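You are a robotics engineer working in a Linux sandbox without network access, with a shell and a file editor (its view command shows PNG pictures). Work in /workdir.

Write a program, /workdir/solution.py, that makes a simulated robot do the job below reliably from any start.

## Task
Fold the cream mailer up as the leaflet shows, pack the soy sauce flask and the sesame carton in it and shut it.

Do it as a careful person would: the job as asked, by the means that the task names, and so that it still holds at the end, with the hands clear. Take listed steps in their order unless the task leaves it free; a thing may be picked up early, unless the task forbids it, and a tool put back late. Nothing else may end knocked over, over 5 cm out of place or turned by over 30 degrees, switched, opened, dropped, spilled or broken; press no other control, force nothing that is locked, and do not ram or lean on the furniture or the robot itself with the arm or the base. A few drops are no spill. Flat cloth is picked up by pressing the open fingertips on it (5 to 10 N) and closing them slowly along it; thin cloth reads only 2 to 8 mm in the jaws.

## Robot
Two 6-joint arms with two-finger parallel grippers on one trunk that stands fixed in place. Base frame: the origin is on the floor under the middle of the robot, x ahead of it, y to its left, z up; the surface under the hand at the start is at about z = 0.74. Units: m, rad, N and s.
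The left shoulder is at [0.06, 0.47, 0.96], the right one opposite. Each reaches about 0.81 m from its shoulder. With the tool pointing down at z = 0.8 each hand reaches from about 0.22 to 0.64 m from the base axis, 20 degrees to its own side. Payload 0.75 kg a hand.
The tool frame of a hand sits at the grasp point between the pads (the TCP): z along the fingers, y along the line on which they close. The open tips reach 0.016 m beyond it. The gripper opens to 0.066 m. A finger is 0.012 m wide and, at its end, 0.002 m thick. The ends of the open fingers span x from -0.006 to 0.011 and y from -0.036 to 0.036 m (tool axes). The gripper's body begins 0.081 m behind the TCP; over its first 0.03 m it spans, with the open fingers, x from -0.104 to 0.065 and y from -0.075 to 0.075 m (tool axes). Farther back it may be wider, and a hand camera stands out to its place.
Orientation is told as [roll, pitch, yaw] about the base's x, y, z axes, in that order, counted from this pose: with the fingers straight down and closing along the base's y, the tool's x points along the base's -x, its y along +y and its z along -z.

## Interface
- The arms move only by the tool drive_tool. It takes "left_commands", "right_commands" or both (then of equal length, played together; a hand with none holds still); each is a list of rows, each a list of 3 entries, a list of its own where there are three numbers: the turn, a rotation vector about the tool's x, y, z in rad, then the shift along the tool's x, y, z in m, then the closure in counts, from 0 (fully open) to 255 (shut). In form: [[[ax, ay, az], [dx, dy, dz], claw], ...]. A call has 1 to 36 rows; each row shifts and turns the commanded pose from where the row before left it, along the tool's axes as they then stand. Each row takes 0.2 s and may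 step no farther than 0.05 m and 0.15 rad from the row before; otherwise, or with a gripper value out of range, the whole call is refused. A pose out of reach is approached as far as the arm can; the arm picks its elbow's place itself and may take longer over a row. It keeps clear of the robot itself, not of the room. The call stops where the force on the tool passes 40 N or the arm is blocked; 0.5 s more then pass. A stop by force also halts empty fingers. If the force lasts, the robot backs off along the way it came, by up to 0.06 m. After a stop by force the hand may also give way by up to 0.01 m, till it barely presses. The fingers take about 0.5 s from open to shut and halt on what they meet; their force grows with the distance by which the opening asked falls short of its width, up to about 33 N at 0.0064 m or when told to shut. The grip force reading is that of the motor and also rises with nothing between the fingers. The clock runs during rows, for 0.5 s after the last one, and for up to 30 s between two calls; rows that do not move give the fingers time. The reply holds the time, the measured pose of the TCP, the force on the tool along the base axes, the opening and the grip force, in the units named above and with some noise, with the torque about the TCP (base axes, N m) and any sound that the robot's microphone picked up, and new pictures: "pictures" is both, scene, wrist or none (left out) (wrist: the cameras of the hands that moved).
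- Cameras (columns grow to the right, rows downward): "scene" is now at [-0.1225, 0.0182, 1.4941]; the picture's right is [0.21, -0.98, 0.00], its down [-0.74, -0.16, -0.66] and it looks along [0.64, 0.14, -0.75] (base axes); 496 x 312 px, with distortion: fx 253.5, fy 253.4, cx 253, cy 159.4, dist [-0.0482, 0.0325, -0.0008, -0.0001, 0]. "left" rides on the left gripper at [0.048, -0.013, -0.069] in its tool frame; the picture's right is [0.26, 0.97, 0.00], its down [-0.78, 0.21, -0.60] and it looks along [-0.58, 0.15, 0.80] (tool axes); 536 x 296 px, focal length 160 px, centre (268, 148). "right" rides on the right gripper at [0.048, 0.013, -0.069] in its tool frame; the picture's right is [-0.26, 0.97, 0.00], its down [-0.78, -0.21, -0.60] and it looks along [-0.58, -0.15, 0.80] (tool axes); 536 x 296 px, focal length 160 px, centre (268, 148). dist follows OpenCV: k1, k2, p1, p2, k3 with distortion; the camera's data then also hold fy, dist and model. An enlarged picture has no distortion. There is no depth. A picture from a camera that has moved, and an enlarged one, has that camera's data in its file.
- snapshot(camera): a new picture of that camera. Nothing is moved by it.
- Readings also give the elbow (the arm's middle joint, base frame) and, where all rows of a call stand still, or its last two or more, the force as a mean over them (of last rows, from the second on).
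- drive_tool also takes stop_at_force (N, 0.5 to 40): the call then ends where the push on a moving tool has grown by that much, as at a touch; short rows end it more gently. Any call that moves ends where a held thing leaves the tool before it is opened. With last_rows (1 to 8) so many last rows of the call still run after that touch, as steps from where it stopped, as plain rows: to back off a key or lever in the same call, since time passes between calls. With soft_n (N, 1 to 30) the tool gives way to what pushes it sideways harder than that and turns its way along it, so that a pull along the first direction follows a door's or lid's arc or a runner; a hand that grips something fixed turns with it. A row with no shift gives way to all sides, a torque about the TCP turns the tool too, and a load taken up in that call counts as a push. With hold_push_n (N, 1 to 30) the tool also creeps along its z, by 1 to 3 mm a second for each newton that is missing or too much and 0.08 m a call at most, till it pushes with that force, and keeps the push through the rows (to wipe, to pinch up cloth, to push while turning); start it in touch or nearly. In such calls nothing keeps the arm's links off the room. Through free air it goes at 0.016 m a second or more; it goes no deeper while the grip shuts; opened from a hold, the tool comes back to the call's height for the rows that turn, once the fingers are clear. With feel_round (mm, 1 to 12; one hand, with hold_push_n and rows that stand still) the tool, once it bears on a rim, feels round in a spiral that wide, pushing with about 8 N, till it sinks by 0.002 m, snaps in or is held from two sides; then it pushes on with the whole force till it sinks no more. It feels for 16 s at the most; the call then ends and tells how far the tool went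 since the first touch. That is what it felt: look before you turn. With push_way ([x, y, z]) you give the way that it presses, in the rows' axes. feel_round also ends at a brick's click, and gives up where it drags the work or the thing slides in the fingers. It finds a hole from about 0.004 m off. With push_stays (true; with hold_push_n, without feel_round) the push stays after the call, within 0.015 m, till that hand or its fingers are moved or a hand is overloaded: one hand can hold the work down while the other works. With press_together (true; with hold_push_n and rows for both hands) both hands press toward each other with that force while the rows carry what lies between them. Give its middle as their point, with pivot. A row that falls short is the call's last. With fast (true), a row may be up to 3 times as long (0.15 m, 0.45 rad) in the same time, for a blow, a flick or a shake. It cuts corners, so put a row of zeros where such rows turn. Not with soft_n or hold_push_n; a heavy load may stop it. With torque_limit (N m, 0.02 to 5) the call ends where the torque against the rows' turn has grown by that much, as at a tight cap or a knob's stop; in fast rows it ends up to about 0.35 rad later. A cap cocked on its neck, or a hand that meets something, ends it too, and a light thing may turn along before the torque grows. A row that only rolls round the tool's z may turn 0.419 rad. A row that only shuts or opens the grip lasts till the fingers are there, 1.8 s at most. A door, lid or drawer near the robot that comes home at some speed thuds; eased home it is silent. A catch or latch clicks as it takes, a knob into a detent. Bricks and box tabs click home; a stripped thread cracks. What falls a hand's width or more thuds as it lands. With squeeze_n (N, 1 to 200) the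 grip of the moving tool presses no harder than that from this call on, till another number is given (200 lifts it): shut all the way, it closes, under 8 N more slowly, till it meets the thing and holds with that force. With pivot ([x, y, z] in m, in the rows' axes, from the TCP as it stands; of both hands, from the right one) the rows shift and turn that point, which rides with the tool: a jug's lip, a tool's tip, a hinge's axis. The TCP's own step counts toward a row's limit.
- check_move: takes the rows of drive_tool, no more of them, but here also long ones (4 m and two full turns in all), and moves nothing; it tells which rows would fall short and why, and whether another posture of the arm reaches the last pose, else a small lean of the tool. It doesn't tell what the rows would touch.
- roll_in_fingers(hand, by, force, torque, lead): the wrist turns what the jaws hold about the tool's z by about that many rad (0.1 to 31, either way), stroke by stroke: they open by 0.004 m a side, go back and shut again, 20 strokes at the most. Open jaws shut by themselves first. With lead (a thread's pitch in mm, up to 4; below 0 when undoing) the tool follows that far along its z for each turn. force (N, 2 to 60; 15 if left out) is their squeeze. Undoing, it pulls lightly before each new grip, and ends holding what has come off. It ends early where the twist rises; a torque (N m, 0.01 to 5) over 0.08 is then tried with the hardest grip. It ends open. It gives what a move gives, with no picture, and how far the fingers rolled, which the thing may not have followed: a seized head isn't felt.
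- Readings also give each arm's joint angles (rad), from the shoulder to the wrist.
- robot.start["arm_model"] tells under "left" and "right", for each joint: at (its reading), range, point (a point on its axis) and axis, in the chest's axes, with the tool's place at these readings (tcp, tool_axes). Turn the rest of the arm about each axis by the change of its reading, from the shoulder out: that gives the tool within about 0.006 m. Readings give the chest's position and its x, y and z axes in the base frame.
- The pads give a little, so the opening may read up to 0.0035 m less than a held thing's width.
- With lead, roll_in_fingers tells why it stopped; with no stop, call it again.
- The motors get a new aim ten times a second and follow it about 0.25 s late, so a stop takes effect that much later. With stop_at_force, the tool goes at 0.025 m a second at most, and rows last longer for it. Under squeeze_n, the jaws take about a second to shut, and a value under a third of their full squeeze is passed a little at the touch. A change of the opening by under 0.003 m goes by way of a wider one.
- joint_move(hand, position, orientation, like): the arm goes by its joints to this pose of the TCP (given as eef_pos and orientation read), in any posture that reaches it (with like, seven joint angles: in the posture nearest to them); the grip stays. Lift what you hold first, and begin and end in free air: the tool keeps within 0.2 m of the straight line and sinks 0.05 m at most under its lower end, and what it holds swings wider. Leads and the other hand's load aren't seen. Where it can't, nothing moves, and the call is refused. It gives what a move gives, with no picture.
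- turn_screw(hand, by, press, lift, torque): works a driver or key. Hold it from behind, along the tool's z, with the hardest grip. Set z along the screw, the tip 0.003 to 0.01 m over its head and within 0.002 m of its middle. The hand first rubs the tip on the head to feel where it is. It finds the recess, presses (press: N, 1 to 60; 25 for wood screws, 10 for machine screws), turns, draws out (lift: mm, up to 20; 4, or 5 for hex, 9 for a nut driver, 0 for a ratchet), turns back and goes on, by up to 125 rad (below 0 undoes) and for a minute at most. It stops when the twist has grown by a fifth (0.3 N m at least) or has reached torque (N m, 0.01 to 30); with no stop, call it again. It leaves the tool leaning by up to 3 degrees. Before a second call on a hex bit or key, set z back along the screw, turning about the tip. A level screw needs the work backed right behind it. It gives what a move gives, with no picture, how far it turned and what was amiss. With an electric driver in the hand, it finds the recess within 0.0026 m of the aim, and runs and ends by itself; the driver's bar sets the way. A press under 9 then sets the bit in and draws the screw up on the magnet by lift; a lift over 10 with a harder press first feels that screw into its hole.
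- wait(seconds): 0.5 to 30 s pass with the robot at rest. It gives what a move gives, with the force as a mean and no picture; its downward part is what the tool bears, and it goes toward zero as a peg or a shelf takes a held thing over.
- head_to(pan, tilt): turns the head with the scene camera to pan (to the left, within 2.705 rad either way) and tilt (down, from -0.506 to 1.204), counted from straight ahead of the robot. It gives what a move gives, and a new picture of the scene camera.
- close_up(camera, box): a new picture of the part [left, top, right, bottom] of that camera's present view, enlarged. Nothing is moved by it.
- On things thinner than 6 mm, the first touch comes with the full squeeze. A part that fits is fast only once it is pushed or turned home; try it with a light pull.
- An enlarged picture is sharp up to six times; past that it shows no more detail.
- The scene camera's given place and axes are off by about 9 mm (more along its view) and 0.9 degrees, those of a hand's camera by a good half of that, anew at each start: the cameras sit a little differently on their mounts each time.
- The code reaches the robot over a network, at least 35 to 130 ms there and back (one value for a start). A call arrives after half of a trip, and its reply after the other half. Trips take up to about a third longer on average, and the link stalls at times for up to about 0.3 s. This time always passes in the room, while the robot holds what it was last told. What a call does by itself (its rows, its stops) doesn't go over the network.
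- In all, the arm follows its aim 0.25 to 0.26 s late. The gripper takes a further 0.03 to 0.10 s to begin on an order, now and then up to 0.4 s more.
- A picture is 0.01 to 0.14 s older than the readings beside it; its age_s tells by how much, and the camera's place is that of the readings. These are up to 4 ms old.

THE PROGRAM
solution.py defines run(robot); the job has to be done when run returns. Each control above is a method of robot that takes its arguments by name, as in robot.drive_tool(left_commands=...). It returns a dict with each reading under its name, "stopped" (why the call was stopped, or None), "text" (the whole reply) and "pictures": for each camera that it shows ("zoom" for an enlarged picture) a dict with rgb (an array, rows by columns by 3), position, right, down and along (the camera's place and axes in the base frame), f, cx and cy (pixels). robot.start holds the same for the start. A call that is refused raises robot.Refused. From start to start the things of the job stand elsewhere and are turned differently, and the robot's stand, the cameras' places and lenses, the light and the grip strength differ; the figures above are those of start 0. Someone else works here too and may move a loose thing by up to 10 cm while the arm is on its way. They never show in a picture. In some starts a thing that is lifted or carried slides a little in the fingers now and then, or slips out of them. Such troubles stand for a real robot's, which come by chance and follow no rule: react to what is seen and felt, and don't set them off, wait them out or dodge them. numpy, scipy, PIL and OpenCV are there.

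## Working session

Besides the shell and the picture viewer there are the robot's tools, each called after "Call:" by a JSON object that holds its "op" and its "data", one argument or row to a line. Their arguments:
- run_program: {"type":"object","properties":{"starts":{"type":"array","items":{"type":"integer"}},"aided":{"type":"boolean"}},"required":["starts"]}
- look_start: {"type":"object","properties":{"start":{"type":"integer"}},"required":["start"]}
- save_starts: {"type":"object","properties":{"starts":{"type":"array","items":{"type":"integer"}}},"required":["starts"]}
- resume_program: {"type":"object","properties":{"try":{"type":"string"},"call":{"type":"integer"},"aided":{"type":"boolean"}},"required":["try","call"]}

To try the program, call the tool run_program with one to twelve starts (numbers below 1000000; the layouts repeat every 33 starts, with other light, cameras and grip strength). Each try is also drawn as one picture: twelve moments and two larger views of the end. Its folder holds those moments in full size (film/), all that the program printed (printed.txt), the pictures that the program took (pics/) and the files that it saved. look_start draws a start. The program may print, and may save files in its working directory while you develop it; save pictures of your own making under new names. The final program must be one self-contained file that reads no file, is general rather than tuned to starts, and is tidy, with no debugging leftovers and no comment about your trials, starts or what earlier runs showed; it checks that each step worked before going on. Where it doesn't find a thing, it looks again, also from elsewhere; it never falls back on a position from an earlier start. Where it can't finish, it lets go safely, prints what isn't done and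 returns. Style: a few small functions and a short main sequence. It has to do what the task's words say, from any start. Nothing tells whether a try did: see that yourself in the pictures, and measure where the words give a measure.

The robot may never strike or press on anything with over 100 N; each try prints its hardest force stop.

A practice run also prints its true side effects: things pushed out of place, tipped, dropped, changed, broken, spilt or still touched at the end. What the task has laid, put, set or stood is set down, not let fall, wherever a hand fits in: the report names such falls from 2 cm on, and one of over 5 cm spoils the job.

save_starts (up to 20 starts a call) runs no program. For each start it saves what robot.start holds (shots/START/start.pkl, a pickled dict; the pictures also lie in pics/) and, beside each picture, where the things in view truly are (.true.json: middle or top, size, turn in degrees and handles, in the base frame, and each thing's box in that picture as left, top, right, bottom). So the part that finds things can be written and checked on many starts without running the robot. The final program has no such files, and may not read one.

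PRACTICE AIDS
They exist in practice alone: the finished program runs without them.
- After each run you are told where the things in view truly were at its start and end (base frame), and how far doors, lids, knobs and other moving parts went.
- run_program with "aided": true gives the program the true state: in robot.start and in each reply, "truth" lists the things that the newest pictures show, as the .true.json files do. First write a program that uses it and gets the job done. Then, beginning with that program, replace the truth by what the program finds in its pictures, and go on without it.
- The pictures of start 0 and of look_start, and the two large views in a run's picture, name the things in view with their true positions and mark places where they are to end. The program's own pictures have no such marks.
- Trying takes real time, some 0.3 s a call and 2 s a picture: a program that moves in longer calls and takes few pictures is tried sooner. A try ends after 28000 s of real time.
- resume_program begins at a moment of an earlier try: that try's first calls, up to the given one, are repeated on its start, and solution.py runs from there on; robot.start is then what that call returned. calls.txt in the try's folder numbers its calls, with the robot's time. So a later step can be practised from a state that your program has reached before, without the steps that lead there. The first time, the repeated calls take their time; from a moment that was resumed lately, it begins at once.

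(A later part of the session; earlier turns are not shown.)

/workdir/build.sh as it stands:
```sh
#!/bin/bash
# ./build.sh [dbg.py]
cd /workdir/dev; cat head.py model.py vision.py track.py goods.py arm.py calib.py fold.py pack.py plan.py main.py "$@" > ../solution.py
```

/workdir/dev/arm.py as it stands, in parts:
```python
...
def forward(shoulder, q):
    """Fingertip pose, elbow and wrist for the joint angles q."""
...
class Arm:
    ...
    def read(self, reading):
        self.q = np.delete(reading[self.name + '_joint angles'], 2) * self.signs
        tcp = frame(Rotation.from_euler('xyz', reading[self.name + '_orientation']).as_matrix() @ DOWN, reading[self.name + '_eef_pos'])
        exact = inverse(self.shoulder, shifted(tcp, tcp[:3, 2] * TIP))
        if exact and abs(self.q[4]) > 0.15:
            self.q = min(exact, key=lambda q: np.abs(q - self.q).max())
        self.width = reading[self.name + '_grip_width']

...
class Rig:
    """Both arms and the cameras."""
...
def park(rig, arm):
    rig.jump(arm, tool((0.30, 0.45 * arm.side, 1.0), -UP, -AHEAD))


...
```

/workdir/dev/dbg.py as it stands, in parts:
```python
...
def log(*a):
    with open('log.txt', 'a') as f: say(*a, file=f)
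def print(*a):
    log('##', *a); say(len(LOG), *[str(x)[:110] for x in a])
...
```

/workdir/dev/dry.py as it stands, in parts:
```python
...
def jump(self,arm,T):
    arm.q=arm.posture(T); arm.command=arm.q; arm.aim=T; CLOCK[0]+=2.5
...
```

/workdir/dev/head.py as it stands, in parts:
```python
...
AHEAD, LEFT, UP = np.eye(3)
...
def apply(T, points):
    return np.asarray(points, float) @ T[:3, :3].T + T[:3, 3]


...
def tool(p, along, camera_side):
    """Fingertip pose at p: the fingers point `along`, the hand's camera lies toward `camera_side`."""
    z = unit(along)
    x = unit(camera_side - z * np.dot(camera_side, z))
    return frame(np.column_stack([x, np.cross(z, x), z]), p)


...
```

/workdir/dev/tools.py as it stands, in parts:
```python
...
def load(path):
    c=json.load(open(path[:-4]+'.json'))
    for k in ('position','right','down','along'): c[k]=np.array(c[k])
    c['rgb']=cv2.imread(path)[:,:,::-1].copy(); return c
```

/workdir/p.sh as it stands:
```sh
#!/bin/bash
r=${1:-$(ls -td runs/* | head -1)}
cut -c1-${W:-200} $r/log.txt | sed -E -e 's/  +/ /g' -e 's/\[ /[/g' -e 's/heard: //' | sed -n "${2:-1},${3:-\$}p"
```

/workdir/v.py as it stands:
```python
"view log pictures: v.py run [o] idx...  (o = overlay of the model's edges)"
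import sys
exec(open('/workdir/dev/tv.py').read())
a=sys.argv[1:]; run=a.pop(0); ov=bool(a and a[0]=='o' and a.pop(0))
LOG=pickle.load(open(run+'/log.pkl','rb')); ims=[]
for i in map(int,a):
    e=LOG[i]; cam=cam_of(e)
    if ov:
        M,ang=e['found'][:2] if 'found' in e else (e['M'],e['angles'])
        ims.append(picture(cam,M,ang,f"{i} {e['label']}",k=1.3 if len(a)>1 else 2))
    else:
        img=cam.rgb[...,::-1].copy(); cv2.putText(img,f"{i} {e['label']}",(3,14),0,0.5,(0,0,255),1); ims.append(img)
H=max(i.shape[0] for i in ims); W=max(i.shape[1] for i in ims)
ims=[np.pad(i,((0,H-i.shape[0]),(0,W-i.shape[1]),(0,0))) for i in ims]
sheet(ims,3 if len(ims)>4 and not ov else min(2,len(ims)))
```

Call:
{"op": "run_program", "data": {
  "starts": [0,9,15,18,46],
  "aided": true
}}

```text
start 0: the program ran to its end; ended at 425 s after 189 calls; force stops 0; side effects: none; picture: runs/060_start0/film.png
truly, at the start (base frame, m): cream mailer middle [0.381, 0.134, 0.741], turned -63.0 degrees; soy sauce flask middle [0.408, -0.181, 0.759], turned -7.0 degrees; cream mailer inside top [0.385, 0.136, 0.743], turned -63.0 degrees; sesame carton middle [0.494, -0.194, 0.758], turned -14.0 degrees; cream mailer front wall middle [0.299, 0.092, 0.741], turned to 0.0 degrees (shut 90.0, open 0.0); cream mailer left front ear middle [0.245, 0.201, 0.741], turned to -0.0 degrees (shut 90.0, open 0.0); cream mailer left outer wall middle [0.322, 0.252, 0.741], turned to -0.0 degrees (shut 90.0, open 0.0); cream mailer right front ear middle [0.355, -0.015, 0.741], turned to -0.0 degrees (shut 90.0, open 0.0); cream mailer back wall middle [0.464, 0.176, 0.741], turned to -0.0 degrees (shut 90.0, open 0.0); cream mailer right outer wall middle [0.441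, 0.016, 0.741], turned to -0.0 degrees (shut 90.0, open 0.0); cream mailer left wall top middle [0.305, 0.285, 0.741], turned to 0.0 degrees (shut 90.0, open 0.0); cream mailer left back ear middle [0.408, 0.284, 0.741], turned to 0.0 degrees (shut 90.0, open 0.0); cream mailer right wall top middle [0.458, -0.016, 0.741], turned to 0.0 degrees (shut 90.0, open 0.0); yellow board middle [0.449, -0.191, 0.744], turned -10.0 degrees; cream mailer right back ear middle [0.517, 0.067, 0.741], turned to 0.0 degrees (shut 90.0, open 0.0); cream mailer left inner wall middle [0.288, 0.317, 0.741], turned to 0.0 degrees (shut 90.0, open 0.0)
truly, at the end (base frame, m): cream mailer middle [0.36, 0.104, 0.746], turned -77.0 degrees; soy sauce flask middle [0.408, -0.181, 0.759], turned -7.0 degrees; cream mailer inside top [0.364, 0.105, 0.747], turned -77.0 degrees; sesame carton middle [0.494, -0.194, 0.758], turned -14.0 degrees; cream mailer left lid wing middle [0.399, 0.233, 0.865], turned to 0.4 degrees (shut 90.0, open 0.0); cream mailer left wall top middle [0.338, 0.199, 0.809], turned to 81.9 degrees (shut 90.0, open 0.0); cream mailer tuck flap middle [0.429, 0.13, 0.957], turned to -1.2 degrees (shut 90.0, open 0.0); cream mailer left outer wall middle [0.338, 0.201, 0.775], turned to 89.6 degrees (shut 90.0, open 0.0); cream mailer left inner wall middle [0.339, 0.194, 0.777], turned to 97.4 degrees (shut 90.0, open 0.0); cream mailer lid middle [0.425, 0.124, 0.87], turned to 0.5 degrees (shut 90.0, open 0.0); yellow board middle [0.449, -0.191, 0.744], turned -10.0 degrees; cream mailer back wall middle [0.42, 0.119, 0.78], turned to 86.0 degrees (shut 90.0, open 0.0); cream mailer front wall middle [0.301, 0.092, 0.779], turned to 87.7 degrees (shut 90.0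, open 0.0)
truly, parts that move: cream mailer front wall turns from 90 (shut) to 0 (open) degrees: 0 at the start, -0.1 to 147.3 on the way, 87.7 at the end; cream mailer left front ear turns from 90 (shut) to 0 (open) degrees: -0 at the start, -24.3 to 160.1 on the way, 89.5 at the end; cream mailer left outer wall turns from 90 (shut) to 0 (open) degrees: -0 at the start, -0.2 to 90.4 on the way, 89.6 at the end; cream mailer right front ear turns from 90 (shut) to 0 (open) degrees: -0 at the start, -110.5 to 0.2 on the way, -55.6 at the end; cream mailer back wall turns from 90 (shut) to 0 (open) degrees: -0 at the start, -0.5 to 147.1 on the way, 86 at the end; cream mailer right outer wall turns from 90 (shut) to 0 (open) degrees: -0 at the start, -0.4 to 6.1 on the way, -0.2 at the end; cream mailer left wall top turns from 90 (shut) to 0 (open) degrees: 0 at the start, -0.2 to 98 on the way, 81.9 at the end; cream mailer left back ear turns from 90 (shut) to 0 (open) degrees: 0 at the start, -25 to 153.6 on the way, 89.5 at the end
36 roll_right_side: the right front ear is not folded in
43 roll_right_side: the mailer was lost from sight
50 roll_right_side: the mailer was lost from sight
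51 Not done: folding the mailer, packing the flask, packing the carton, shutting the mailer (the mailer was lost

start 9: the program ran to its end; ended at 676 s after 338 calls; force stops 0; side effects: none; picture: runs/060_start9/film.png
truly, at the start (base frame, m): cream mailer middle [0.471, 0.287, 0.741], turned -64.0 degrees; soy sauce flask middle [0.619, -0.222, 0.759], turned -172.0 degrees; cream mailer inside top [0.474, 0.289, 0.743], turned -64.0 degrees; sesame carton middle [0.533, -0.233, 0.758], turned -179.0 degrees; cream mailer front wall middle [0.388, 0.248, 0.741], turned to 0.0 degrees (shut 90.0, open 0.0); cream mailer right front ear middle [0.441, 0.139, 0.741], turned to -0.0 degrees (shut 90.0, open 0.0); cream mailer left front ear middle [0.336, 0.357, 0.741], turned to -0.0 degrees (shut 90.0, open 0.0); cream mailer left outer wall middle [0.414, 0.406, 0.741], turned to -0.0 degrees (shut 90.0, open 0.0); cream mailer left wall top middle [0.398, 0.44, 0.741], turned to 0.0 degrees (shut 90.0, open 0.0); cream mailer right inner wall middle [0.56, 0.103, 0.741], turned to 0.0 degrees (shut 90.0, open 0.0); yellow board middle [0.577, -0.224, 0.744], turned -175.0 degrees; cream mailer right wall top middle [0.544, 0.135, 0.741], turned to 0.0 degrees (shut 90.0, open 0.0); cream mailer right outer wall middle [0.528, 0.169, 0.741], turned to -0.0 degrees (shut 90.0, open 0.0); cream mailer back wall middle [0.554, 0.328, 0.741], turned to -0.0 degrees (shut 90.0, open 0.0); cream mailer left inner wall middle [0.382, 0.472, 0.741], turned to 0.0 degrees (shut 90.0, open 0.0); cream mailer left back ear middle [0.5, 0.436, 0.741], turned to 0.0 degrees (shut 90.0, open 0.0)
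truly, at the end (base frame, m): cream mailer middle [0.42, 0.093, 0.741], turned -77.0 degrees; soy sauce flask middle [0.423, 0.091, 0.754], turned -160.0 degrees; cream mailer inside top [0.424, 0.094, 0.743], turned -77.0 degrees; sesame carton middle [0.43, 0.092, 0.775], turned -166.0 degrees; cream mailer left lid wing middle [0.448, 0.182, 0.868], turned to 103.5 degrees (shut 90.0, open 0.0); cream mailer left wall top middle [0.399, 0.185, 0.809], turned to 88.4 degrees (shut 90.0, open 0.0); cream mailer left front ear middle [0.364, 0.177, 0.776], turned to 89.5 degrees (shut 90.0, open 0.0); cream mailer left outer wall middle [0.398, 0.189, 0.775], turned to 89.5 degrees (shut 90.0, open 0.0); cream mailer left inner wall middle [0.4, 0.182, 0.776], turned to 90.9 degrees (shut 90.0, open 0.0); cream mailer tuck flap middle [0.471, 0.104, 0.938], turned to 64.9 degrees (shut 90.0, open 0.0); cream mailer lid middle [0.49, 0.109, 0.865], turned to -1.2 degrees (shut 90.0, open 0.0)
truly, parts that move: cream mailer front wall turns from 90 (shut) to 0 (open) degrees: 0 at the start, -0.4 to 147 on the way, 84.2 at the end; cream mailer right front ear turns from 90 (shut) to 0 (open) degrees: -0 at the start, -25.3 to 146.7 on the way, 89.5 at the end; cream mailer left front ear turns from 90 (shut) to 0 (open) degrees: -0 at the start, -24.5 to 159.9 on the way, 89.5 at the end; cream mailer left outer wall turns from 90 (shut) to 0 (open) degrees: -0 at the start, -1.1 to 90.3 on the way, 89.5 at the end; cream mailer left wall top turns from 90 (shut) to 0 (open) degrees: 0 at the start, -0.3 to 97.7 on the way, 88.4 at the end; cream mailer right inner wall turns from 90 (shut) to 0 (open) degrees: 0 at the start, 0 to 111 on the way, 94.1 at the end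; cream mailer right wall top turns from 90 (shut) to 0 (open) degrees: 0 at the start, -0.6 to 95.8 on the way, 85.3 at the end; cream mailer right outer wall turns from 90 (shut) to 0 (open) degrees: -0 at the start, -0.4 to 90.3 on the way, 89.6 at the end
77 fold_wings_and_flap: a wing stands out
82 fold_wings_and_flap: a wing stands out
86 fold_wings_and_flap: a move was stopped: stopped in row 1 (right hand): the arm was blocked; the commanded pos
87 Not done: shutting the mailer (a move was stopped: stopped in row 1 (right hand): the arm was blocked; the com

start 15: the program ran to its end; ended at 110 s after 61 calls; force stops 0; side effects: mailer left back ear is still touched; picture: runs/060_start15/film.png
truly, at the start (base frame, m): cream mailer middle [0.319, 0.122, 0.741], turned -62.0 degrees; soy sauce flask middle [0.431, -0.308, 0.759], turned 77.0 degrees; cream mailer inside top [0.322, 0.124, 0.743], turned -62.0 degrees; sesame carton middle [0.452, -0.224, 0.758], turned 70.0 degrees; cream mailer back wall middle [0.401, 0.165, 0.741], turned to -0.0 degrees (shut 90.0, open 0.0); cream mailer front wall middle [0.237, 0.079, 0.741], turned to 0.0 degrees (shut 90.0, open 0.0); cream mailer left outer wall middle [0.257, 0.239, 0.741], turned to -0.0 degrees (shut 90.0, open 0.0); cream mailer left back ear middle [0.343, 0.272, 0.741], turned to 0.0 degrees (shut 90.0, open 0.0); cream mailer left front ear middle [0.181, 0.187, 0.741], turned to -0.0 degrees (shut 90.0, open 0.0); cream mailer left wall top middle [0.24, 0.271, 0.741], turned to 0.0 degrees (shut 90.0, open 0.0); cream mailer right outer wall middle [0.38, 0.005, 0.741], turned to -0.0 degrees (shut 90.0, open 0.0); cream mailer right back ear middle [0.456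, 0.057, 0.741], turned to 0.0 degrees (shut 90.0, open 0.0); cream mailer lid middle [0.481, 0.208, 0.741], turned to -0.0 degrees (shut 90.0, open 0.0); cream mailer right front ear middle [0.295, -0.028, 0.741], turned to -0.0 degrees (shut 90.0, open 0.0); cream mailer left inner wall middle [0.223, 0.303, 0.741], turned to 0.0 degrees (shut 90.0, open 0.0); cream mailer left lid wing middle [0.429, 0.307, 0.741], turned to 0.0 degrees (shut 90.0, open 0.0)
truly, at the end (base frame, m): cream mailer middle [0.316, 0.113, 0.741], turned -61.0 degrees; soy sauce flask middle [0.431, -0.308, 0.759], turned 77.0 degrees; cream mailer inside top [0.32, 0.115, 0.743], turned -61.0 degrees; sesame carton middle [0.452, -0.224, 0.758], turned 70.0 degrees; cream mailer left back ear middle [0.333, 0.257, 0.765], turned to 30.7 degrees (shut 90.0, open 0.0); cream mailer left outer wall middle [0.252, 0.229, 0.742], turned to 0.0 degrees (shut 90.0, open 0.0); cream mailer left lid wing middle [0.416, 0.297, 0.783], turned to 0.5 degrees (shut 90.0, open 0.0); cream mailer left wall top middle [0.234, 0.261, 0.742], turned to -0.0 degrees (shut 90.0, open 0.0); cream mailer left inner wall middle [0.216, 0.292, 0.742], turned to -0.0 degrees (shut 90.0, open 0.0); cream mailer back wall middle [0.395, 0.158, 0.753], turned to 19.9 degrees (shut 90.0, open 0.0); cream mailer lid middle [0.47, 0.199, 0.783], turned to -0.9 degrees (shut 90.0, open 0.0); cream mailer front wall middle [0.236, 0.068, 0.742], turned to 0.6 degrees (shut 90.0, open 0.0); cream mailer tuck flap middle [0.542, 0.24, 0.811], turned to -0.0 degrees (shut 90.0, open 0.0); cream mailer right back ear middle [0.453, 0.051, 0.753], turned to 0.5 degrees (shut 90.0, open 0.0); cream mailer right lid wing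 middle [0.525, 0.102, 0.783], turned to 0.2 degrees (shut 90.0, open 0.0); cream mailer right outer wall middle [0.381, -0.002, 0.742], turned to 0.4 degrees (shut 90.0, open 0.0)
truly, parts that move: cream mailer back wall turns from 90 (shut) to 0 (open) degrees: -0 at the start, -0 to 46.1 on the way, 19.9 at the end; cream mailer front wall turns from 90 (shut) to 0 (open) degrees: 0 at the start, 0 to 2.4 on the way, 0.6 at the end; cream mailer left outer wall turns from 90 (shut) to 0 (open) degrees: -0 at the start, -0 to 0.7 on the way, 0 at the end; cream mailer left back ear turns from 90 (shut) to 0 (open) degrees: 0 at the start, 0 to 57.1 on the way, 30.7 at the end; cream mailer left front ear turns from 90 (shut) to 0 (open) degrees: -0 at the start, -0 to -0 on the way, -0 at the end; cream mailer left wall top turns from 90 (shut) to 0 (open) degrees: 0 at the start, -0.1 to 0 on the way, -0 at the end; cream mailer right outer wall turns from 90 (shut) to 0 (open) degrees: -0 at the start, -0 to 0.4 on the way, 0.4 at the end; cream mailer right back ear turns from 90 (shut) to 0 (open) degrees: 0 at the start, 0 to 0.5 on the way, 0.5 at the end
10 raise_wall: the back wall does not stand
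11 Not done: folding the mailer, packing the flask, packing the carton, shutting the mailer (row 1 steps farther

start 18: the program ran to its end; ended at 241 s after 125 calls; force stops 3, the hardest at 42 N; side effects: none; picture: runs/060_start18/film.png
truly, at the start (base frame, m): cream mailer middle [0.337, 0.267, 0.741], turned -102.0 degrees; soy sauce flask middle [0.431, -0.107, 0.759], turned 165.0 degrees; cream mailer inside top [0.341, 0.266, 0.743], turned -102.0 degrees; sesame carton middle [0.347, -0.084, 0.758], turned 158.0 degrees; cream mailer right inner wall middle [0.293, 0.066, 0.741], turned to 0.0 degrees (shut 90.0, open 0.0); cream mailer right wall top middle [0.301, 0.102, 0.741], turned to 0.0 degrees (shut 90.0, open 0.0); yellow board middle [0.39, -0.093, 0.744], turned 162.0 degrees; cream mailer front wall middle [0.247, 0.286, 0.741], turned to 0.0 degrees (shut 90.0, open 0.0); cream mailer left outer wall middle [0.365, 0.396, 0.741], turned to -0.0 degrees (shut 90.0, open 0.0); cream mailer right outer wall middle [0.309, 0.138, 0.741], turned to -0.0 degrees (shut 90.0, open 0.0); cream mailer left front ear middle [0.273, 0.405, 0.741], turned to -0.0 degrees (shut 90.0, open 0.0); cream mailer back wall middle [0.427, 0.247, 0.741], turned to -0.0 degrees (shut 90.0, open 0.0); cream mailer left wall top middle [0.372, 0.432, 0.741], turned to 0.0 degrees (shut 90.0, open 0.0); cream mailer left back ear middle [0.451, 0.366, 0.741], turned to 0.0 degrees (shut 90.0, open 0.0); cream mailer right back ear middle [0.4, 0.129, 0.741], turned to 0.0 degrees (shut 90.0, open 0.0); cream mailer right front ear middle [0.222, 0.168, 0.741], turned to -0.0 degrees (shut 90.0, open 0.0)
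truly, at the end (base frame, m): cream mailer middle [0.292, 0.225, 0.741], turned -95.0 degrees; soy sauce flask middle [0.435, -0.121, 0.759], turned 172.0 degrees; cream mailer inside top [0.296, 0.225, 0.743], turned -95.0 degrees; sesame carton middle [0.35, -0.107, 0.758], turned 164.0 degrees; cream mailer left lid wing middle [0.386, 0.329, 0.864], turned to 0.4 degrees (shut 90.0, open 0.0); cream mailer tuck flap middle [0.395, 0.216, 0.949], turned to -0.0 degrees (shut 90.0, open 0.0); cream mailer left front ear middle [0.243, 0.351, 0.774], turned to 3.4 degrees (shut 90.0, open 0.0); cream mailer left inner wall middle [0.31, 0.43, 0.742], turned to 0.0 degrees (shut 90.0, open 0.0); cream mailer left back ear middle [0.367, 0.34, 0.773], turned to 3.2 degrees (shut 90.0, open 0.0); cream mailer left wall top middle [0.307, 0.393, 0.741], turned to -0.0 degrees (shut 90.0, open 0.0); cream mailer lid middle [0.376, 0.218, 0.863], turned to -0.0 degrees (shut 90.0, open 0.0); cream mailer left outer wall middle [0.304, 0.357, 0.741], turned to -0.0 degrees (shut 90.0, open 0.0); cream mailer front wall middle [0.231, 0.231, 0.775], turned to 85.6 degrees (shut 90.0, open 0.0); cream mailer back wall middle [0.358, 0.219, 0.774], turned to 78.0 degrees (shut 90.0, open 0.0); cream mailer right lid wing middle [0.367, 0.106, 0.864], turned to 0.4 degrees (shut 90.0, open 0.0); cream mailer right front ear middle [0.217, 0.11, 0.773], turned to -6.9 degrees (shut 90.0, open 0.0)
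truly, parts that move: cream mailer right inner wall turns from 90 (shut) to 0 (open) degrees: 0 at the start, 0 to 0 on the way, 0 at the end; cream mailer right wall top turns from 90 (shut) to 0 (open) degrees: 0 at the start, 0 to 0 on the way, 0 at the end; cream mailer front wall turns from 90 (shut) to 0 (open) degrees: 0 at the start, -0.6 to 144.3 on the way, 85.6 at the end; cream mailer left outer wall turns from 90 (shut) to 0 (open) degrees: -0 at the start, -0.2 to 2.2 on the way, -0 at the end; cream mailer right outer wall turns from 90 (shut) to 0 (open) degrees: -0 at the start, -0.6 to 1.5 on the way, 0 at the end; cream mailer left front ear turns from 90 (shut) to 0 (open) degrees: -0 at the start, -16.3 to 56.9 on the way, 3.4 at the end; cream mailer back wall turns from 90 (shut) to 0 (open) degrees: -0 at the start, -0 to 145.9 on the way, 78 at the end; cream mailer left wall top turns from 90 (shut) to 0 (open) degrees: 0 at the start, -0.3 to 6.6 on the way, -0 at the end
17 fold_left_ears: a move was stopped: stopped in row 10 (left hand): the force on the tool passed its limit at 4
20 fold_left_ears: a move was stopped: stopped in row 8 (left hand): the force on the tool passed its limit at 40
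23 fold_left_ears: a move was stopped: stopped in row 7 (left hand): the force on the tool passed its limit at 42
24 Not done: folding the mailer, packing the flask, packing the carton, shutting the mailer (a move was stopped:

start 46: the program ran to its end; ended at 471 s after 205 calls; force stops 0; side effects: none; picture: runs/060_start46/film.png
truly, at the start (base frame, m): cream mailer middle [0.347, 0.24, 0.741], turned -115.0 degrees; soy sauce flask middle [0.36, -0.224, 0.759], turned -10.0 degrees; cream mailer inside top [0.35, 0.238, 0.743], turned -115.0 degrees; sesame carton middle [0.446, -0.241, 0.758], turned -17.0 degrees; cream mailer back wall middle [0.431, 0.201, 0.741], turned to -0.0 degrees (shut 90.0, open 0.0); cream mailer front wall middle [0.263, 0.279, 0.741], turned to 0.0 degrees (shut 90.0, open 0.0); cream mailer right outer wall middle [0.291, 0.12, 0.741], turned to -0.0 degrees (shut 90.0, open 0.0); cream mailer right back ear middle [0.378, 0.092, 0.741], turned to 0.0 degrees (shut 90.0, open 0.0); cream mailer left outer wall middle [0.402, 0.36, 0.741], turned to -0.0 degrees (shut 90.0, open 0.0); cream mailer right front ear middle [0.213, 0.168, 0.741], turned to -0.0 degrees (shut 90.0, open 0.0); cream mailer left back ear middle [0.48, 0.312, 0.741], turned to 0.0 degrees (shut 90.0, open 0.0); cream mailer right wall top middle [0.276, 0.087, 0.741], turned to 0.0 degrees (shut 90.0, open 0.0); cream mailer lid middle [0.513, 0.163, 0.741], turned to -0.0 degrees (shut 90.0, open 0.0); cream mailer left front ear middle [0.315, 0.388, 0.741], turned to -0.0 degrees (shut 90.0, open 0.0); cream mailer left wall top middle [0.418, 0.393, 0.741], turned to 0.0 degrees (shut 90.0, open 0.0); cream mailer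 right inner wall middle [0.26, 0.054, 0.741], turned to 0.0 degrees (shut 90.0, open 0.0)
truly, at the end (base frame, m): cream mailer middle [0.338, 0.121, 0.741], turned -77.0 degrees; soy sauce flask middle [0.36, -0.224, 0.759], turned -10.0 degrees; cream mailer inside top [0.342, 0.122, 0.743], turned -77.0 degrees; sesame carton middle [0.446, -0.241, 0.758], turned -17.0 degrees; cream mailer left lid wing middle [0.38, 0.246, 0.866], turned to 0.4 degrees (shut 90.0, open 0.0); cream mailer left wall top middle [0.317, 0.214, 0.809], turned to 82.0 degrees (shut 90.0, open 0.0); cream mailer left outer wall middle [0.316, 0.218, 0.775], turned to 89.6 degrees (shut 90.0, open 0.0); cream mailer left back ear middle [0.351, 0.222, 0.775], turned to 89.5 degrees (shut 90.0, open 0.0); cream mailer left inner wall middle [0.318, 0.211, 0.776], turned to 97.3 degrees (shut 90.0, open 0.0); cream mailer tuck flap middle [0.412, 0.138, 0.952], turned to -1.1 degrees (shut 90.0, open 0.0); yellow board middle [0.402, -0.236, 0.744], turned -13.0 degrees; cream mailer lid middle [0.404, 0.136, 0.866], turned to -1.0 degrees (shut 90.0, open 0.0); cream mailer back wall middle [0.397, 0.135, 0.775], turned to 86.1 degrees (shut 90.0, open 0.0); cream mailer front wall middle [0.277, 0.108, 0.775], turned to 84.2 degrees (shut 90.0, open 0.0)
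truly, parts that move: cream mailer back wall turns from 90 (shut) to 0 (open) degrees: -0 at the start, -0.1 to 145.7 on the way, 86.1 at the end; cream mailer front wall turns from 90 (shut) to 0 (open) degrees: 0 at the start, 0 to 144.9 on the way, 84.2 at the end; cream mailer right outer wall turns from 90 (shut) to 0 (open) degrees: -0 at the start, -0.6 to 5.7 on the way, 0.3 at the end; cream mailer right back ear turns from 90 (shut) to 0 (open) degrees: 0 at the start, -22.3 to 144.6 on the way, 84.9 at the end; cream mailer left outer wall turns from 90 (shut) to 0 (open) degrees: -0 at the start, -0 to 90.4 on the way, 89.6 at the end; cream mailer right front ear turns from 90 (shut) to 0 (open) degrees: -0 at the start, -93.8 to 0.7 on the way, -45.8 at the end; cream mailer left back ear turns from 90 (shut) to 0 (open) degrees: 0 at the start, -22.2 to 151.6 on the way, 89.5 at the end; cream mailer right wall top turns from 90 (shut) to 0 (open) degrees: 0 at the start, -0.5 to 2 on the way, 0.1 at the end
40 roll_right_side: the right back ear is not folded in
47 roll_right_side: the right front ear is not folded in
53 roll_right_side: the right front ear is not folded in
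54 Not done: folding the mailer, packing the flask, packing the carton, shutting the mailer (the right front ear
```

```bash
cd /workdir; echo == 0; W=150 ./p.sh runs/060_start0 5 200 | grep -v "LOOK raise_ear" | sed -n '4,16p;30,48p'; echo == 46;  W=150 ./p.sh runs/060_start46 5 200 | grep -v "LOOK raise_ear" | sed -n '4,14p;34,70p'
```

```text
== 0
4 LOOK raise_wall:960 56s d=-0,0,0.0 t0 | fit 0.96 b?-0 
 place [0.358 0.161] 33.0 ease 0.17 clear 0.010 from 0.07
5 draw_blank:940 66s d=-7,12,3.2 t0 | L-42,223,3 w0.1 
6 draw_blank:941 68s d=-8,13,3.3 t0 | L-45,226,103 w0.1 
7 LOOK draw_blank:943 68s d=-0,0,-0.1 t0 | L-25,215,103 w0.1 fit 0.89 
 bite -2.4 True 50.6
10 LOOK raise_wall:968 119s d=-1,0,-0.0 t0 lbe=4 b=86 rbe=-12 | L48,181,77 w45.2 fit 0.89 b?87 
11 LOOK raise_wall:960 119s d=-1,0,-0.0 t0 | L48,181,77 w45.2 fit 0.90 f?-0 
 bite -2.4 True 51.0
14 LOOK raise_wall:968 173s d=-1,0,0.3 t0 lfe=4 f=88 b=81 rfe=-12 | L-53,182,77 w44.7 fit 0.88 f?87 
15 LOOK fold_left_ears:1016 173s d=-1,0,0.3 t0 | L-53,182,77 w44.7 fit 0.87 
16 LOOK hold_panel:982 183s d=-0,0,-0.1 t0 | L-54,179,79 w44.7 R-2,-192,5 w66.0 fit 0.83 
17 LOOK fold_left_ears:1022 201s d=-0,0,-0.1 t0 lbe=91 | L32,163,102 w0.0 R-2,-192,5 w66.0 fit 0.83 lbe?90 rbe?-16 
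28 roll:1139 285s d=-1,2,0.3 t0 li=99 lt=81 | L-21,98,9 w9.6 R-2,-189,5 w66.1 click, click
29 roll:1140 286s d=-1,2,0.3 t0 | L-22,98,8 w12.3 R-2,-189,5 w66.1 
30 LOOK roll_right_side:1194 291s d=-1,0,-0.0 t0 | L-36,96,87 w29.5 R-2,-191,122 w66.1 fit 0.73 ro?-0 
31 take_wall:1164 295s d=1,-1,0.9 t0 | L-15,95,24 w8.3 R-2,-190,124 w66.1 
32 LOOK take_wall:1167 295s d=-1,0,0.1 t0 | L-17,96,24 w8.3 R-7,-189,124 w66.1 fit 0.72 
33 fold_right_ears:1178 299s d=-23,-71,26.9 t2 rfe=-110 | L-79,6,129 w8.6 R-10,-190,125 w65.9 
34 LOOK fold_right_ears:1183 315s d=1,0,-0.1 t2 rbe=87 | L-14,95,24 w8.3 R31,-163,93 w0.1 fit 0.63 rbe?88 
35 LOOK fold_right_ears:1183 332s d=0,0,-0.5 t2 rfe=-56 | L-14,95,24 w8.3 R-25,-165,93 w0.1 fit 0.63 rfe?65 
## roll_right_side: the right front ear is not folded in
36 before let_go 332s d=-0,0,-0.5 t2 | L-14,95,24 w8.3 R-25,-165,93 w0.1 
37 relocate 349s d=-2,1,0.0 t3 | fit 0.50 
38 relocate 349s d=-2,1,0.0 t3 | fit 0.60 
39 relocate 349s d=-2,-3,-1.6 t3 | fit 0.53 
40 relocate 349s d=-2,-3,-1.6 t3 | fit 0.64 
41 relocate 349s d=-2,-3,-1.5 t3 | fit 0.48 
42 relocate 349s d=-2,-3,-1.5 t3 | fit 0.63 
## roll_right_side: the mailer was lost from sight
43 before let_go 349s d=-2,-3,-1.5 t3 | 
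44 relocate 386s d=-2,-3,-1.5 t3 | fit 0.47 
== 46
4 LOOK raise_wall:960 58s d=-0,-0,-0.0 t0 | L-131,174,265 w66.1 fit 0.88 b?-0 
 place [0.349 0.246] -4.0 ease 0.16 clear -0.007 from -0.25
5 draw_blank:940 69s d=-27,-4,13.0 t0 | L-101,195,3 w0.0 
6 draw_blank:941 71s d=-28,-4,13.3 t0 | L-106,192,104 w0.0 
7 LOOK draw_blank:943 71s d=-0,-0,0.0 t0 | L-31,209,104 w0.0 fit 0.91 
 place [0.34 0.292] -6.0 ease 0.15 clear -0.016 from 0.11
8 draw_blank:940 77s d=-6,36,2.8 t0 | L-38,247,3 w0.0 
9 draw_blank:941 79s d=-7,37,3.0 t0 | L-44,254,105 w0.0 
10 LOOK draw_blank:943 79s d=-0,-0,0.3 t0 | L-27,218,105 w0.0 fit 0.90 
 bite -2.4 True 51.4
13 LOOK raise_wall:968 131s d=-0,-0,0.1 t0 lbe=1 b=86 rbe=-10 | L52,173,77 w44.9 fit 0.91 b?86 
33 LOOK roll_right_side:1194 304s d=-0,-0,0.2 t0 | L-33,96,89 w30.5 R-3,-189,126 w64.1 fit 0.78 ro?-1 
34 take_wall:1164 309s d=1,-3,0.2 t0 | L-14,92,25 w8.3 R-3,-188,128 w64.1 
35 LOOK take_wall:1167 309s d=0,-0,0.3 t0 | L-15,95,25 w8.3 R-3,-185,128 w64.1 fit 0.83 
36 fold_right_ears:1178 312s d=-2,-46,32.6 t3 rfe=-94 | L-65,28,132 w9.6 R-8,-185,128 w64.1 
37 relocate 329s d=-3,-2,-0.3 t6 rbe=27 | L-15,95,25 w8.5 R50,-156,99 w0.0 fit 0.53 
38 relocate 329s d=-3,-2,-0.2 t6 | L-15,95,25 w8.5 R50,-156,99 w0.0 fit 0.72 
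39 LOOK fold_right_ears:1183 329s d=2,-1,0.1 t6 | L-11,94,27 w8.5 R54,-158,96 w0.0 fit 0.67 rbe?27 
## roll_right_side: the right back ear is not folded in
40 before let_go 329s d=3,-1,-0.1 t6 | L-11,94,27 w8.5 R54,-158,96 w0.0 
41 LOOK roll_right_side:1194 356s d=2,-1,0.2 t0 | fit 0.83 ro?2 
42 take_wall:1164 363s d=2,-1,-0.0 t0 rfe=-46 | L-16,94,25 w8.5 
43 LOOK take_wall:1167 363s d=1,-0,0.1 t0 | L-17,95,25 w8.5 fit 0.77 rfe?-8 
44 fold_right_ears:1178 367s d=0,-2,-0.8 t0 | L-17,94,136 w8.5 
45 LOOK fold_right_ears:1183 385s d=2,-1,0.1 t0 rbe=85 | L-16,94,23 w8.5 R22,-164,94 w0.0 fit 0.63 rbe?86 
46 LOOK fold_right_ears:1183 402s d=2,-1,0.3 t0 | L-17,94,23 w8.5 R-28,-161,98 w0.0 fit 0.69 rfe?65 
## roll_right_side: the right front ear is not folded in
47 before let_go 402s d=2,-1,0.3 t0 | L-17,94,23 w8.5 R-28,-161,98 w0.0 
48 LOOK roll_right_side:1194 422s d=1,-1,-0.0 t0 | fit 0.88 ro?2 
49 take_wall:1164 430s d=2,4,-0.2 t0 | L-15,99,26 w8.4 
50 LOOK take_wall:1167 430s d=1,-0,0.1 t0 | L-16,95,26 w8.4 fit 0.78 rfe?65 
51 fold_right_ears:1178 433s d=3,-6,0.6 t1 | L-15,89,134 w8.3 
52 LOOK fold_right_ears:1183 451s d=3,-1,-0.2 t1 | L-15,94,26 w8.3 R-25,-163,99 w0.0 fit 0.65 rfe?50 
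## roll_right_side: the right front ear is not folded in
53 before let_go 451s d=3,-1,0.0 t1 | L-15,94,26 w8.3 R-25,-163,99 w0.0 
## Not done: folding the mailer, packing the flask, packing the carton, shutting the mailer (the right front ear is not folded in).
```

```bash
cd /workdir; echo == 9; W=150 ./p.sh runs/060_start9 5 200 | grep "place\|bite\|##\|STOP\|wings\|flap\|find\|pick\|reloc\|bring"; echo == 15;  W=200 ./p.sh runs/060_start15 5 200 ; echo == 18; W=150 ./p.sh runs/060_start18 5 200 | grep -v "LOOK raise_ear"
```

```text
== 9
 place [0.489 0.184] -14.0 ease 0.20 clear 0.016 from 0.36
 place [0.426 0.167] -13.0 ease 0.16 clear 0.011 from 0.23
 place [0.419 0.088] 11.0 ease 0.16 clear 0.008 from 0.21
 place [0.467 0.304] 32.0 ease 0.15 clear 0.008 from 0.05
 bite -2.4 True 50.7
 bite -2.4 True 49.0
 place [0.434 0.135] -11.0 ease 0.17 clear 0.018 from 0.05
 place [0.436 0.114] -9.0 ease 0.18 clear 0.020 from 0.10
 STOP row 16 (left ): the held thing left the tool; the commanded pose is no
 STOP row 10 (left ): the held thing left the tool; the commanded pose is no
40 relocate 338s d=-2,-1,1.1 t4 rbe=78 rfe=11 | L-16,94,25 w8.5 R22,-165,95 w0.0 fit 0.54 
41 relocate 338s d=-3,-1,0.9 t4 | L-16,94,25 w8.5 R22,-165,95 w0.0 fit 0.57 
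51 LOOK bring_box:1209 385s d=-0,-1,-0.2 t0 | fit 0.95 lt?83 li?97 
53 flask find 391s d=0,-1,-0.1 t0 | 0.50 err -3,-0,-1 z0.748 t0 
54 flask pick 399s d=0,-1,-0.2 t0 | 0.57 err -1,2,-1 z0.748 t0 
61 LOOK bring_box:1209 415s d=0,-1,-0.1 t0 | R-16,-147,101 w62.8 fit 0.92 lt?83 
63 carton find 421s d=-0,-0,0.0 t0 | 0.73 err -3,1,0 z0.748 t0 
64 carton pick 427s d=-0,-1,0.0 t0 | 0.34 err -4,5,-2 z0.748 t0 
71 LOOK bring_box:1209 442s d=0,-1,-0.1 t0 | R-15,-145,103 w61.2 fit 0.92 lt?83 
72 LOOK fold_wings_and_flap:1330 442s d=-0,-1,-0.1 t0 | R-15,-145,103 w61.2 fit 0.94 lw?1 rw?1 fl?-1 lt?83 
73 LOOK fold_wings_and_flap:1332 457s d=-1,-1,-0.0 t1 | L69,65,132 w2.2 R-17,-145,104 w61.2 fit 0.92 lt?83 li?97 
 STOP row 1 (right ): the held thing left the tool; the commanded pose is no
74 LOOK fold_wings_and_flap:1335 486s d=-1,-1,-0.1 t1 rw=172 | L61,175,150 w40.3 R69,-52,134 w7.2 fit 0.83 lt?83 
75 LOOK crease_flap:1321 502s d=-0,-0,-0.3 t0 li=4 fl=66 lw=-6 | L36,157,194 w34.9 R65,-52,128 w7.3 fit 0.81 fl?66 lt?83 
76 LOOK fold_wings_and_flap:1342 530s d=-0,-1,-0.1 t0 rw=104 lw=102 | L43,178,156 w51.3 R53,-177,152 w51.7 fit 0.81 lw?50 rw?104 lt?83 li?97 
## fold_wings_and_flap: a wing stands out
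78 LOOK fold_wings_and_flap:1330 548s d=-0,-1,-0.0 t0 | fit 0.82 lw?50 rw?104 fl?64 lt?83 li?97 
79 LOOK fold_wings_and_flap:1332 561s d=-1,-1,-0.3 t1 lw=172 | L68,64,133 w4.9 fit 0.82 lw?50 lt?83 li?97 
80 LOOK fold_wings_and_flap:1335 585s d=-1,-1,-0.1 t2 rw=172 lw=104 | L62,174,152 w40.2 R70,-52,139 w7.5 fit 0.74 lw?50 lt?83 
81 LOOK fold_wings_and_flap:1342 611s d=-0,-1,-0.3 t0 rw=104 | L44,176,156 w51.8 R53,-178,157 w51.4 fit 0.84 lw?55 rw?110 lt?83 li?97 
## fold_wings_and_flap: a wing stands out
83 LOOK fold_wings_and_flap:1330 629s d=-1,-1,-0.4 t0 | fit 0.84 lw?55 rw?115 fl?63 lt?83 li?97 li?7 
84 LOOK fold_wings_and_flap:1332 641s d=-2,-1,-0.1 t3 lw=172 | L68,63,133 w4.9 fit 0.83 lw?56 rw?116 lt?83 li?97 li?9 
 STOP row 1 (right ): the arm was blocked; the commanded pose is now the mea
## fold_wings_and_flap: a move was stopped: stopped in row 1 (right hand): the arm was blocked; the commanded pose is now the measured one
## Not done: shutting the mailer (a move was stopped: stopped in row 1 (right hand): the arm was blocked; the commanded pose is now the measured one).
== 15
 place [0.43 0.18] -15.0 ease 0.37 clear 0.062 from 0.37
 place [0.402 0.184] -16.0 ease 0.18 clear 0.057 from 0.12
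 place [0.355 0.115] 13.0 ease 0.28 clear 0.092 from 0.28
4 LOOK raise_wall:960 57s d=0,-0,-0.0 t0 | fit 0.80 b?0 
5 LOOK raise_ear:889 63s d=-0,-0,0.0 t0 | L90,120,71 w65.9 fit 0.80 
6 LOOK raise_ear:901 76s d=-0,-0,-0.0 t0 lbe=27 | L87,134,87 w66.1 fit 0.81 
 bite -2.4 True 50.0
7 relocate 103s d=-88,-60,44.7 t0 lbe=31 b=20 | L-118,84,43 w44.6 fit 0.05 
8 relocate 103s d=-88,-60,44.7 t0 | L-118,84,43 w44.6 fit 0.14 
9 LOOK raise_wall:968 103s d=-0,0,-0.1 t0 | L80,124,43 w44.6 fit 0.86 b?19 lbe?2 
## raise_wall: the back wall does not stand
10 before let_go 103s d=-0,0,-0.1 t0 | L80,124,43 w44.6 
## Not done: folding the mailer, packing the flask, packing the carton, shutting the mailer (row 1 steps farther than a row can; nothing moved).
== 18
 place [0.45 0.256] -16.0 ease 0.27 clear 0.016 from 0.34
 place [0.293 0.225] -8.0 ease 0.13 clear 0.012 from 0.22
 place [0.334 0.141] 12.0 ease 0.19 clear 0.015 from 0.24
4 LOOK raise_wall:960 56s d=-0,-0,-0.0 t0 | L-73,171,264 w65.7 fit 0.90 b?-0 
 place [0.341 0.268] -2.0 ease 0.17 clear 0.008 from -0.01
5 draw_blank:940 66s d=-12,-3,5.6 t0 | L-57,204,3 w0.0 
6 draw_blank:941 68s d=-12,-3,5.9 t0 | L-63,205,103 w0.0 
7 LOOK draw_blank:943 68s d=-0,0,0.3 t0 | L-30,212,103 w0.0 fit 0.87 
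 bite -2.4 True 51.0
10 LOOK raise_wall:968 119s d=-0,0,0.2 t0 lbe=4 b=86 rbe=-10 | L48,177,78 w44.6 fit 0.88 b?86 
11 LOOK raise_wall:960 119s d=-1,-0,0.2 t0 | L47,177,78 w44.6 fit 0.89 f?-1 
 bite -2.4 True 48.8
14 LOOK raise_wall:968 174s d=-1,-1,0.3 t0 lfe=4 f=86 b=79 rfe=-7 | L-57,181,80 w44.9 fit 0.90 f?85 
15 LOOK fold_left_ears:1016 174s d=-1,-0,0.3 t0 | L-57,181,80 w44.9 fit 0.90 
 place [0.309 0.226] -9.0 ease 0.14 clear 0.002 from 0.09
 STOP row 10 (left ): the force on the tool passed its limit at 40 N (the re
16 FAILED draw_blank:940 184s d=3,3,-1.2 t0 | L-15,213,3 w0.5 
## fold_left_ears: a move was stopped: stopped in row 10 (left hand): the force on the tool passed its limit at 40 N (the readings are from after the 
17 before let_go 184s d=3,3,-1.2 t0 | L-15,213,3 w0.5 
18 LOOK fold_left_ears:1016 198s d=-0,-0,0.2 t0 | L-25,226,263 w25.2 fit 0.91 
 place [0.311 0.226] -9.0 ease 0.14 clear 0.001 from 0.10
 STOP row 8 (left ): the force on the tool passed its limit at 40 N (the rea
19 FAILED draw_blank:940 205s d=-0,0,-0.3 t0 | L-20,211,3 w2.0 
## fold_left_ears: a move was stopped: stopped in row 8 (left hand): the force on the tool passed its limit at 40 N (the readings are from after the s
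20 before let_go 205s d=-0,0,-0.3 t0 | L-20,211,3 w2.0 
21 LOOK fold_left_ears:1016 220s d=-0,-1,-0.0 t0 | L-24,223,264 w27.1 fit 0.92 
 place [0.311 0.226] -9.0 ease 0.14 clear 0.001 from 0.11
 STOP row 7 (left ): the force on the tool passed its limit at 42 N (the rea
22 FAILED draw_blank:940 226s d=-0,0,0.1 t0 | L-21,211,3 w0.1 
## fold_left_ears: a move was stopped: stopped in row 7 (left hand): the force on the tool passed its limit at 42 N (the readings are from after the s
23 before let_go 226s d=-0,0,0.1 t0 | L-21,211,3 w0.1 
## Not done: folding the mailer, packing the flask, packing the carton, shutting the mailer (a move was stopped: stopped in row 7 (left hand): the for
```

```bash
cd /workdir; cat > /tmp/e.py <<'E'
exec(open('/workdir/dev/tv.py').read())
np.set_printoptions(precision=3)
L=pickle.load(open('runs/060_start15/log.pkl','rb')); D=pickle.load(open('runs/060_start15/data.pkl','rb'))
corners=np.array(list(itertools.product((-0.028,0.028),(-0.075,0.075),(-0.097,-0.125)))+list(itertools.product((-0.104,),(-0.024,0.024),(-0.1,-0.15)))+list(itertools.product((0.065,),(-0.03,0.03),(-0.083,-0.115)))+list(itertools.product((-0.035,0.035),(-0.035,0.035),(-0.24,))))
sh=np.array([0.06,0.47,0.96])
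for d in [d for d in D if d[0]=='left'][-9:]:
    T,el,w=forward(sh,d[2]); P=apply(T,corners); c=np.maximum(P[:,0]-0.18,P[:,2]-0.83); k=c.argmin()
    print('%.0f'%d[8],np.degrees(d[1]).round(),np.degrees(d[2]).round(),T[:3,3],'wrist',w,'clear %.3f'%c.min(),P[k],corners[k],d[3])
E
python3 /tmp/e.py; tail -12 runs/060_start15/calls.txt; python3 v.py runs/060_start15 6 9; cp /tmp/a.png /tmp/b.png; python3 v.py runs/060_start9 o 76 78; python3 -c "
import cv2,numpy as np
a,b=cv2.imread('/tmp/a.png'),cv2.imread('/tmp/b.png'); b=cv2.resize(b,a.shape[1::-1]); cv2.imwrite('/tmp/a.png',np.vstack([b,a]))"
```

```text
74 [-47.  55.  76.  16.  98. -76.] [-47.  54.  76.  16.  99. -77.] [0.34  0.256 0.757] wrist [0.407 0.101 0.891] clear 0.118 [0.298 0.186 0.83 ] [ 0.065  0.03  -0.083] [-3.8  3.8 15.8]
76 [-41.  18. 111.   9.  63. -71.] [-41.  19. 111.   9.  64. -71.] [0.332 0.273 0.822] wrist [0.35  0.216 1.03 ] clear 0.088 [0.268 0.25  0.908] [ 0.065  0.03  -0.083] [ 3.5 -3.9 -1.5]
83 [  -7.   38.  119.  -59.   62. -148.] [  -7.   38.  119.  -59.   62. -148.] [0.336 0.271 0.752] wrist [0.407 0.428 0.883] clear 0.088 [0.268 0.364 0.842] [-0.104 -0.024 -0.1  ] [-2.6  1.1  3.2]
85 [  -7.   38.  119.  -59.   62. -148.] [  -7.   38.  119.  -60.   62. -147.] [0.337 0.27  0.752] wrist [0.407 0.427 0.883] clear 0.089 [0.269 0.364 0.841] [-0.104 -0.024 -0.1  ] [-1.7  1.3  7.1]
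88 [  -8.   36.  120. -101.   47.   69.] [ -16.   19.  148. -106.   37.  -73.] [0.306 0.268 0.771] wrist [0.272 0.408 0.931] clear 0.008 [0.188 0.339 0.817] [-0.104  0.024 -0.1  ] [ 3.5  0.1 -3.4]
88 [  -9.   36.  122. -104.   46.   75.] [ -16.   19.  148. -103.   37.  -72.] [0.305 0.267 0.771] wrist [0.274 0.407 0.933] clear 0.009 [0.189 0.344 0.817] [-0.104  0.024 -0.1  ] [-0.3  0.5 -2.5]
101 [  -9.   36.  122. -104.   46.   75.] [ -17.   19.  148. -103.   36.  -72.] [0.306 0.266 0.772] wrist [0.275 0.406 0.934] clear 0.010 [0.19  0.343 0.817] [-0.104  0.024 -0.1  ] [ 0.8 -1.4 -1.7]
102 [ -8.  45.  88. -55.  63. -48.] [ -18.   19.  148. -107.   36.  -71.] [0.307 0.263 0.773] wrist [0.271 0.403 0.933] clear 0.009 [0.189 0.336 0.817] [-0.104  0.024 -0.1  ] [1.8 0.2 0.3]
103 [ -2.  40.  87. -50.  70. -50.] [ -18.   19.  148. -108.   36.  -70.] [0.307 0.263 0.772] wrist [0.27  0.402 0.933] clear 0.008 [0.188 0.336 0.816] [-0.104  0.024 -0.1  ] [ 2.4  0.3 -2.9]
49 76.1 s close_up
50 83.1 s drive_tool
51 84.7 s drive_tool
52 87.7 s drive_tool
53 88.5 s drive_tool
54 101.0 s wait
55 101.9 s drive_tool
56 103.1 s drive_tool
57 103.2 s close_up
58 104.7 s close_up
59 108.2 s close_up
60 109.6 s close_up
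```

View /tmp/a.png

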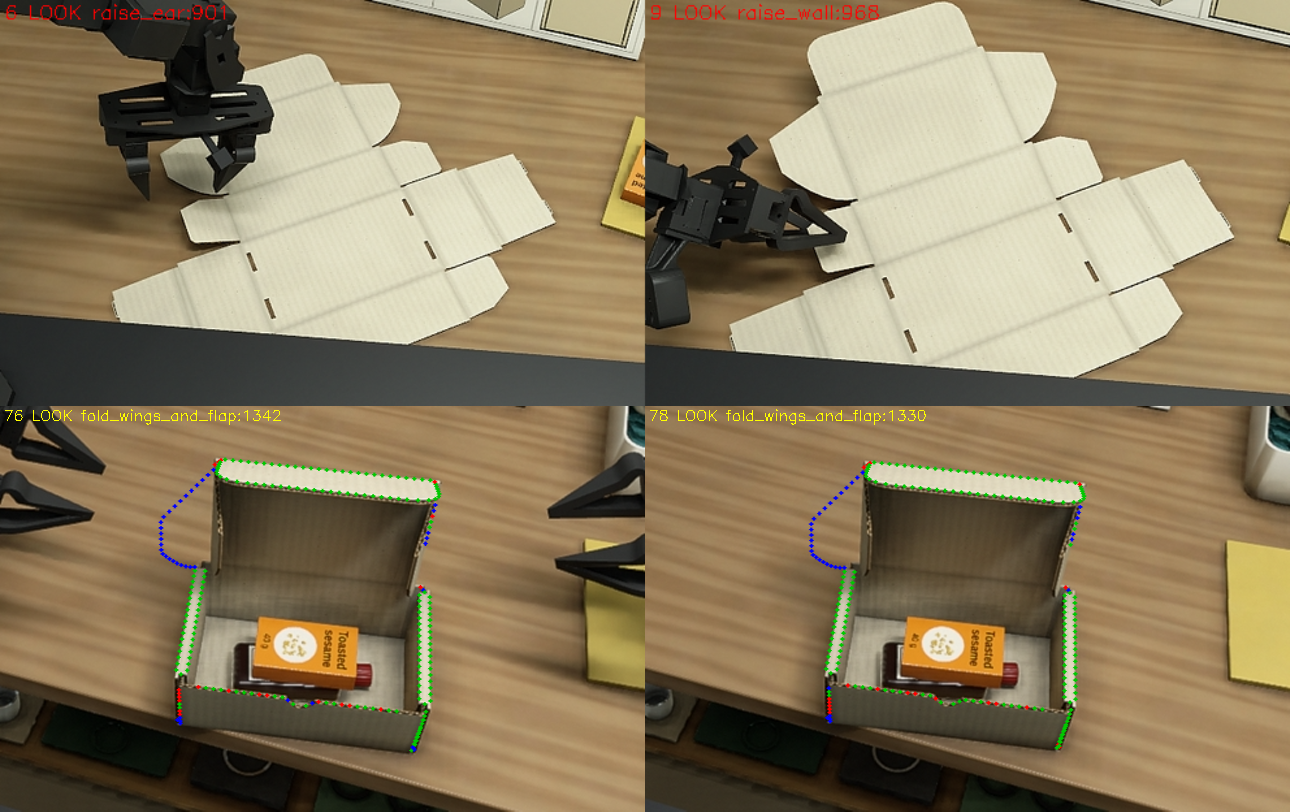

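```bash
cd /workdir; cat > dev/e1.py <<'E'
def run(robot):
    rig = Rig(robot); L = rig.left
    for a in rig.arms: park(rig, a)
    rig.jump(L, tool((0.30, 0.25, 0.80), -UP, AHEAD))
    r = robot.drive_tool(left_commands=[[[0, 0, 0], [-0.02, 0, 0], 0]] * 3 + [[[0, 0, 0], [0, 0, 0.01], 0]] * 4 + [[[0, 0, 0], [-0.02, 0, 0], 0]] * 5, right_commands=[[[0, 0, 0], [0, 0, -0.004], 0]] * 12)
    print(r['stopped'], [k for k in r if not k.startswith(('left', 'right'))], r['left_eef_pos'], r['right_eef_pos'], [l for l in r['text'].split('\n') if not l.startswith(('left_', 'right_'))])
    r = robot.drive_tool(left_commands=[[[0, 0, 0], [0.01, 0, 0], 0]] * 2, right_commands=[[[0, 0, 0], [0, 0, 0], 0]] * 2)
    print(r['stopped'], r['left_eef_pos'], r['right_eef_pos'], [l for l in r['text'].split('\n') if not l.startswith(('left_', 'right_'))])
E
./build.sh e1.py
```

```text
(no output)
```

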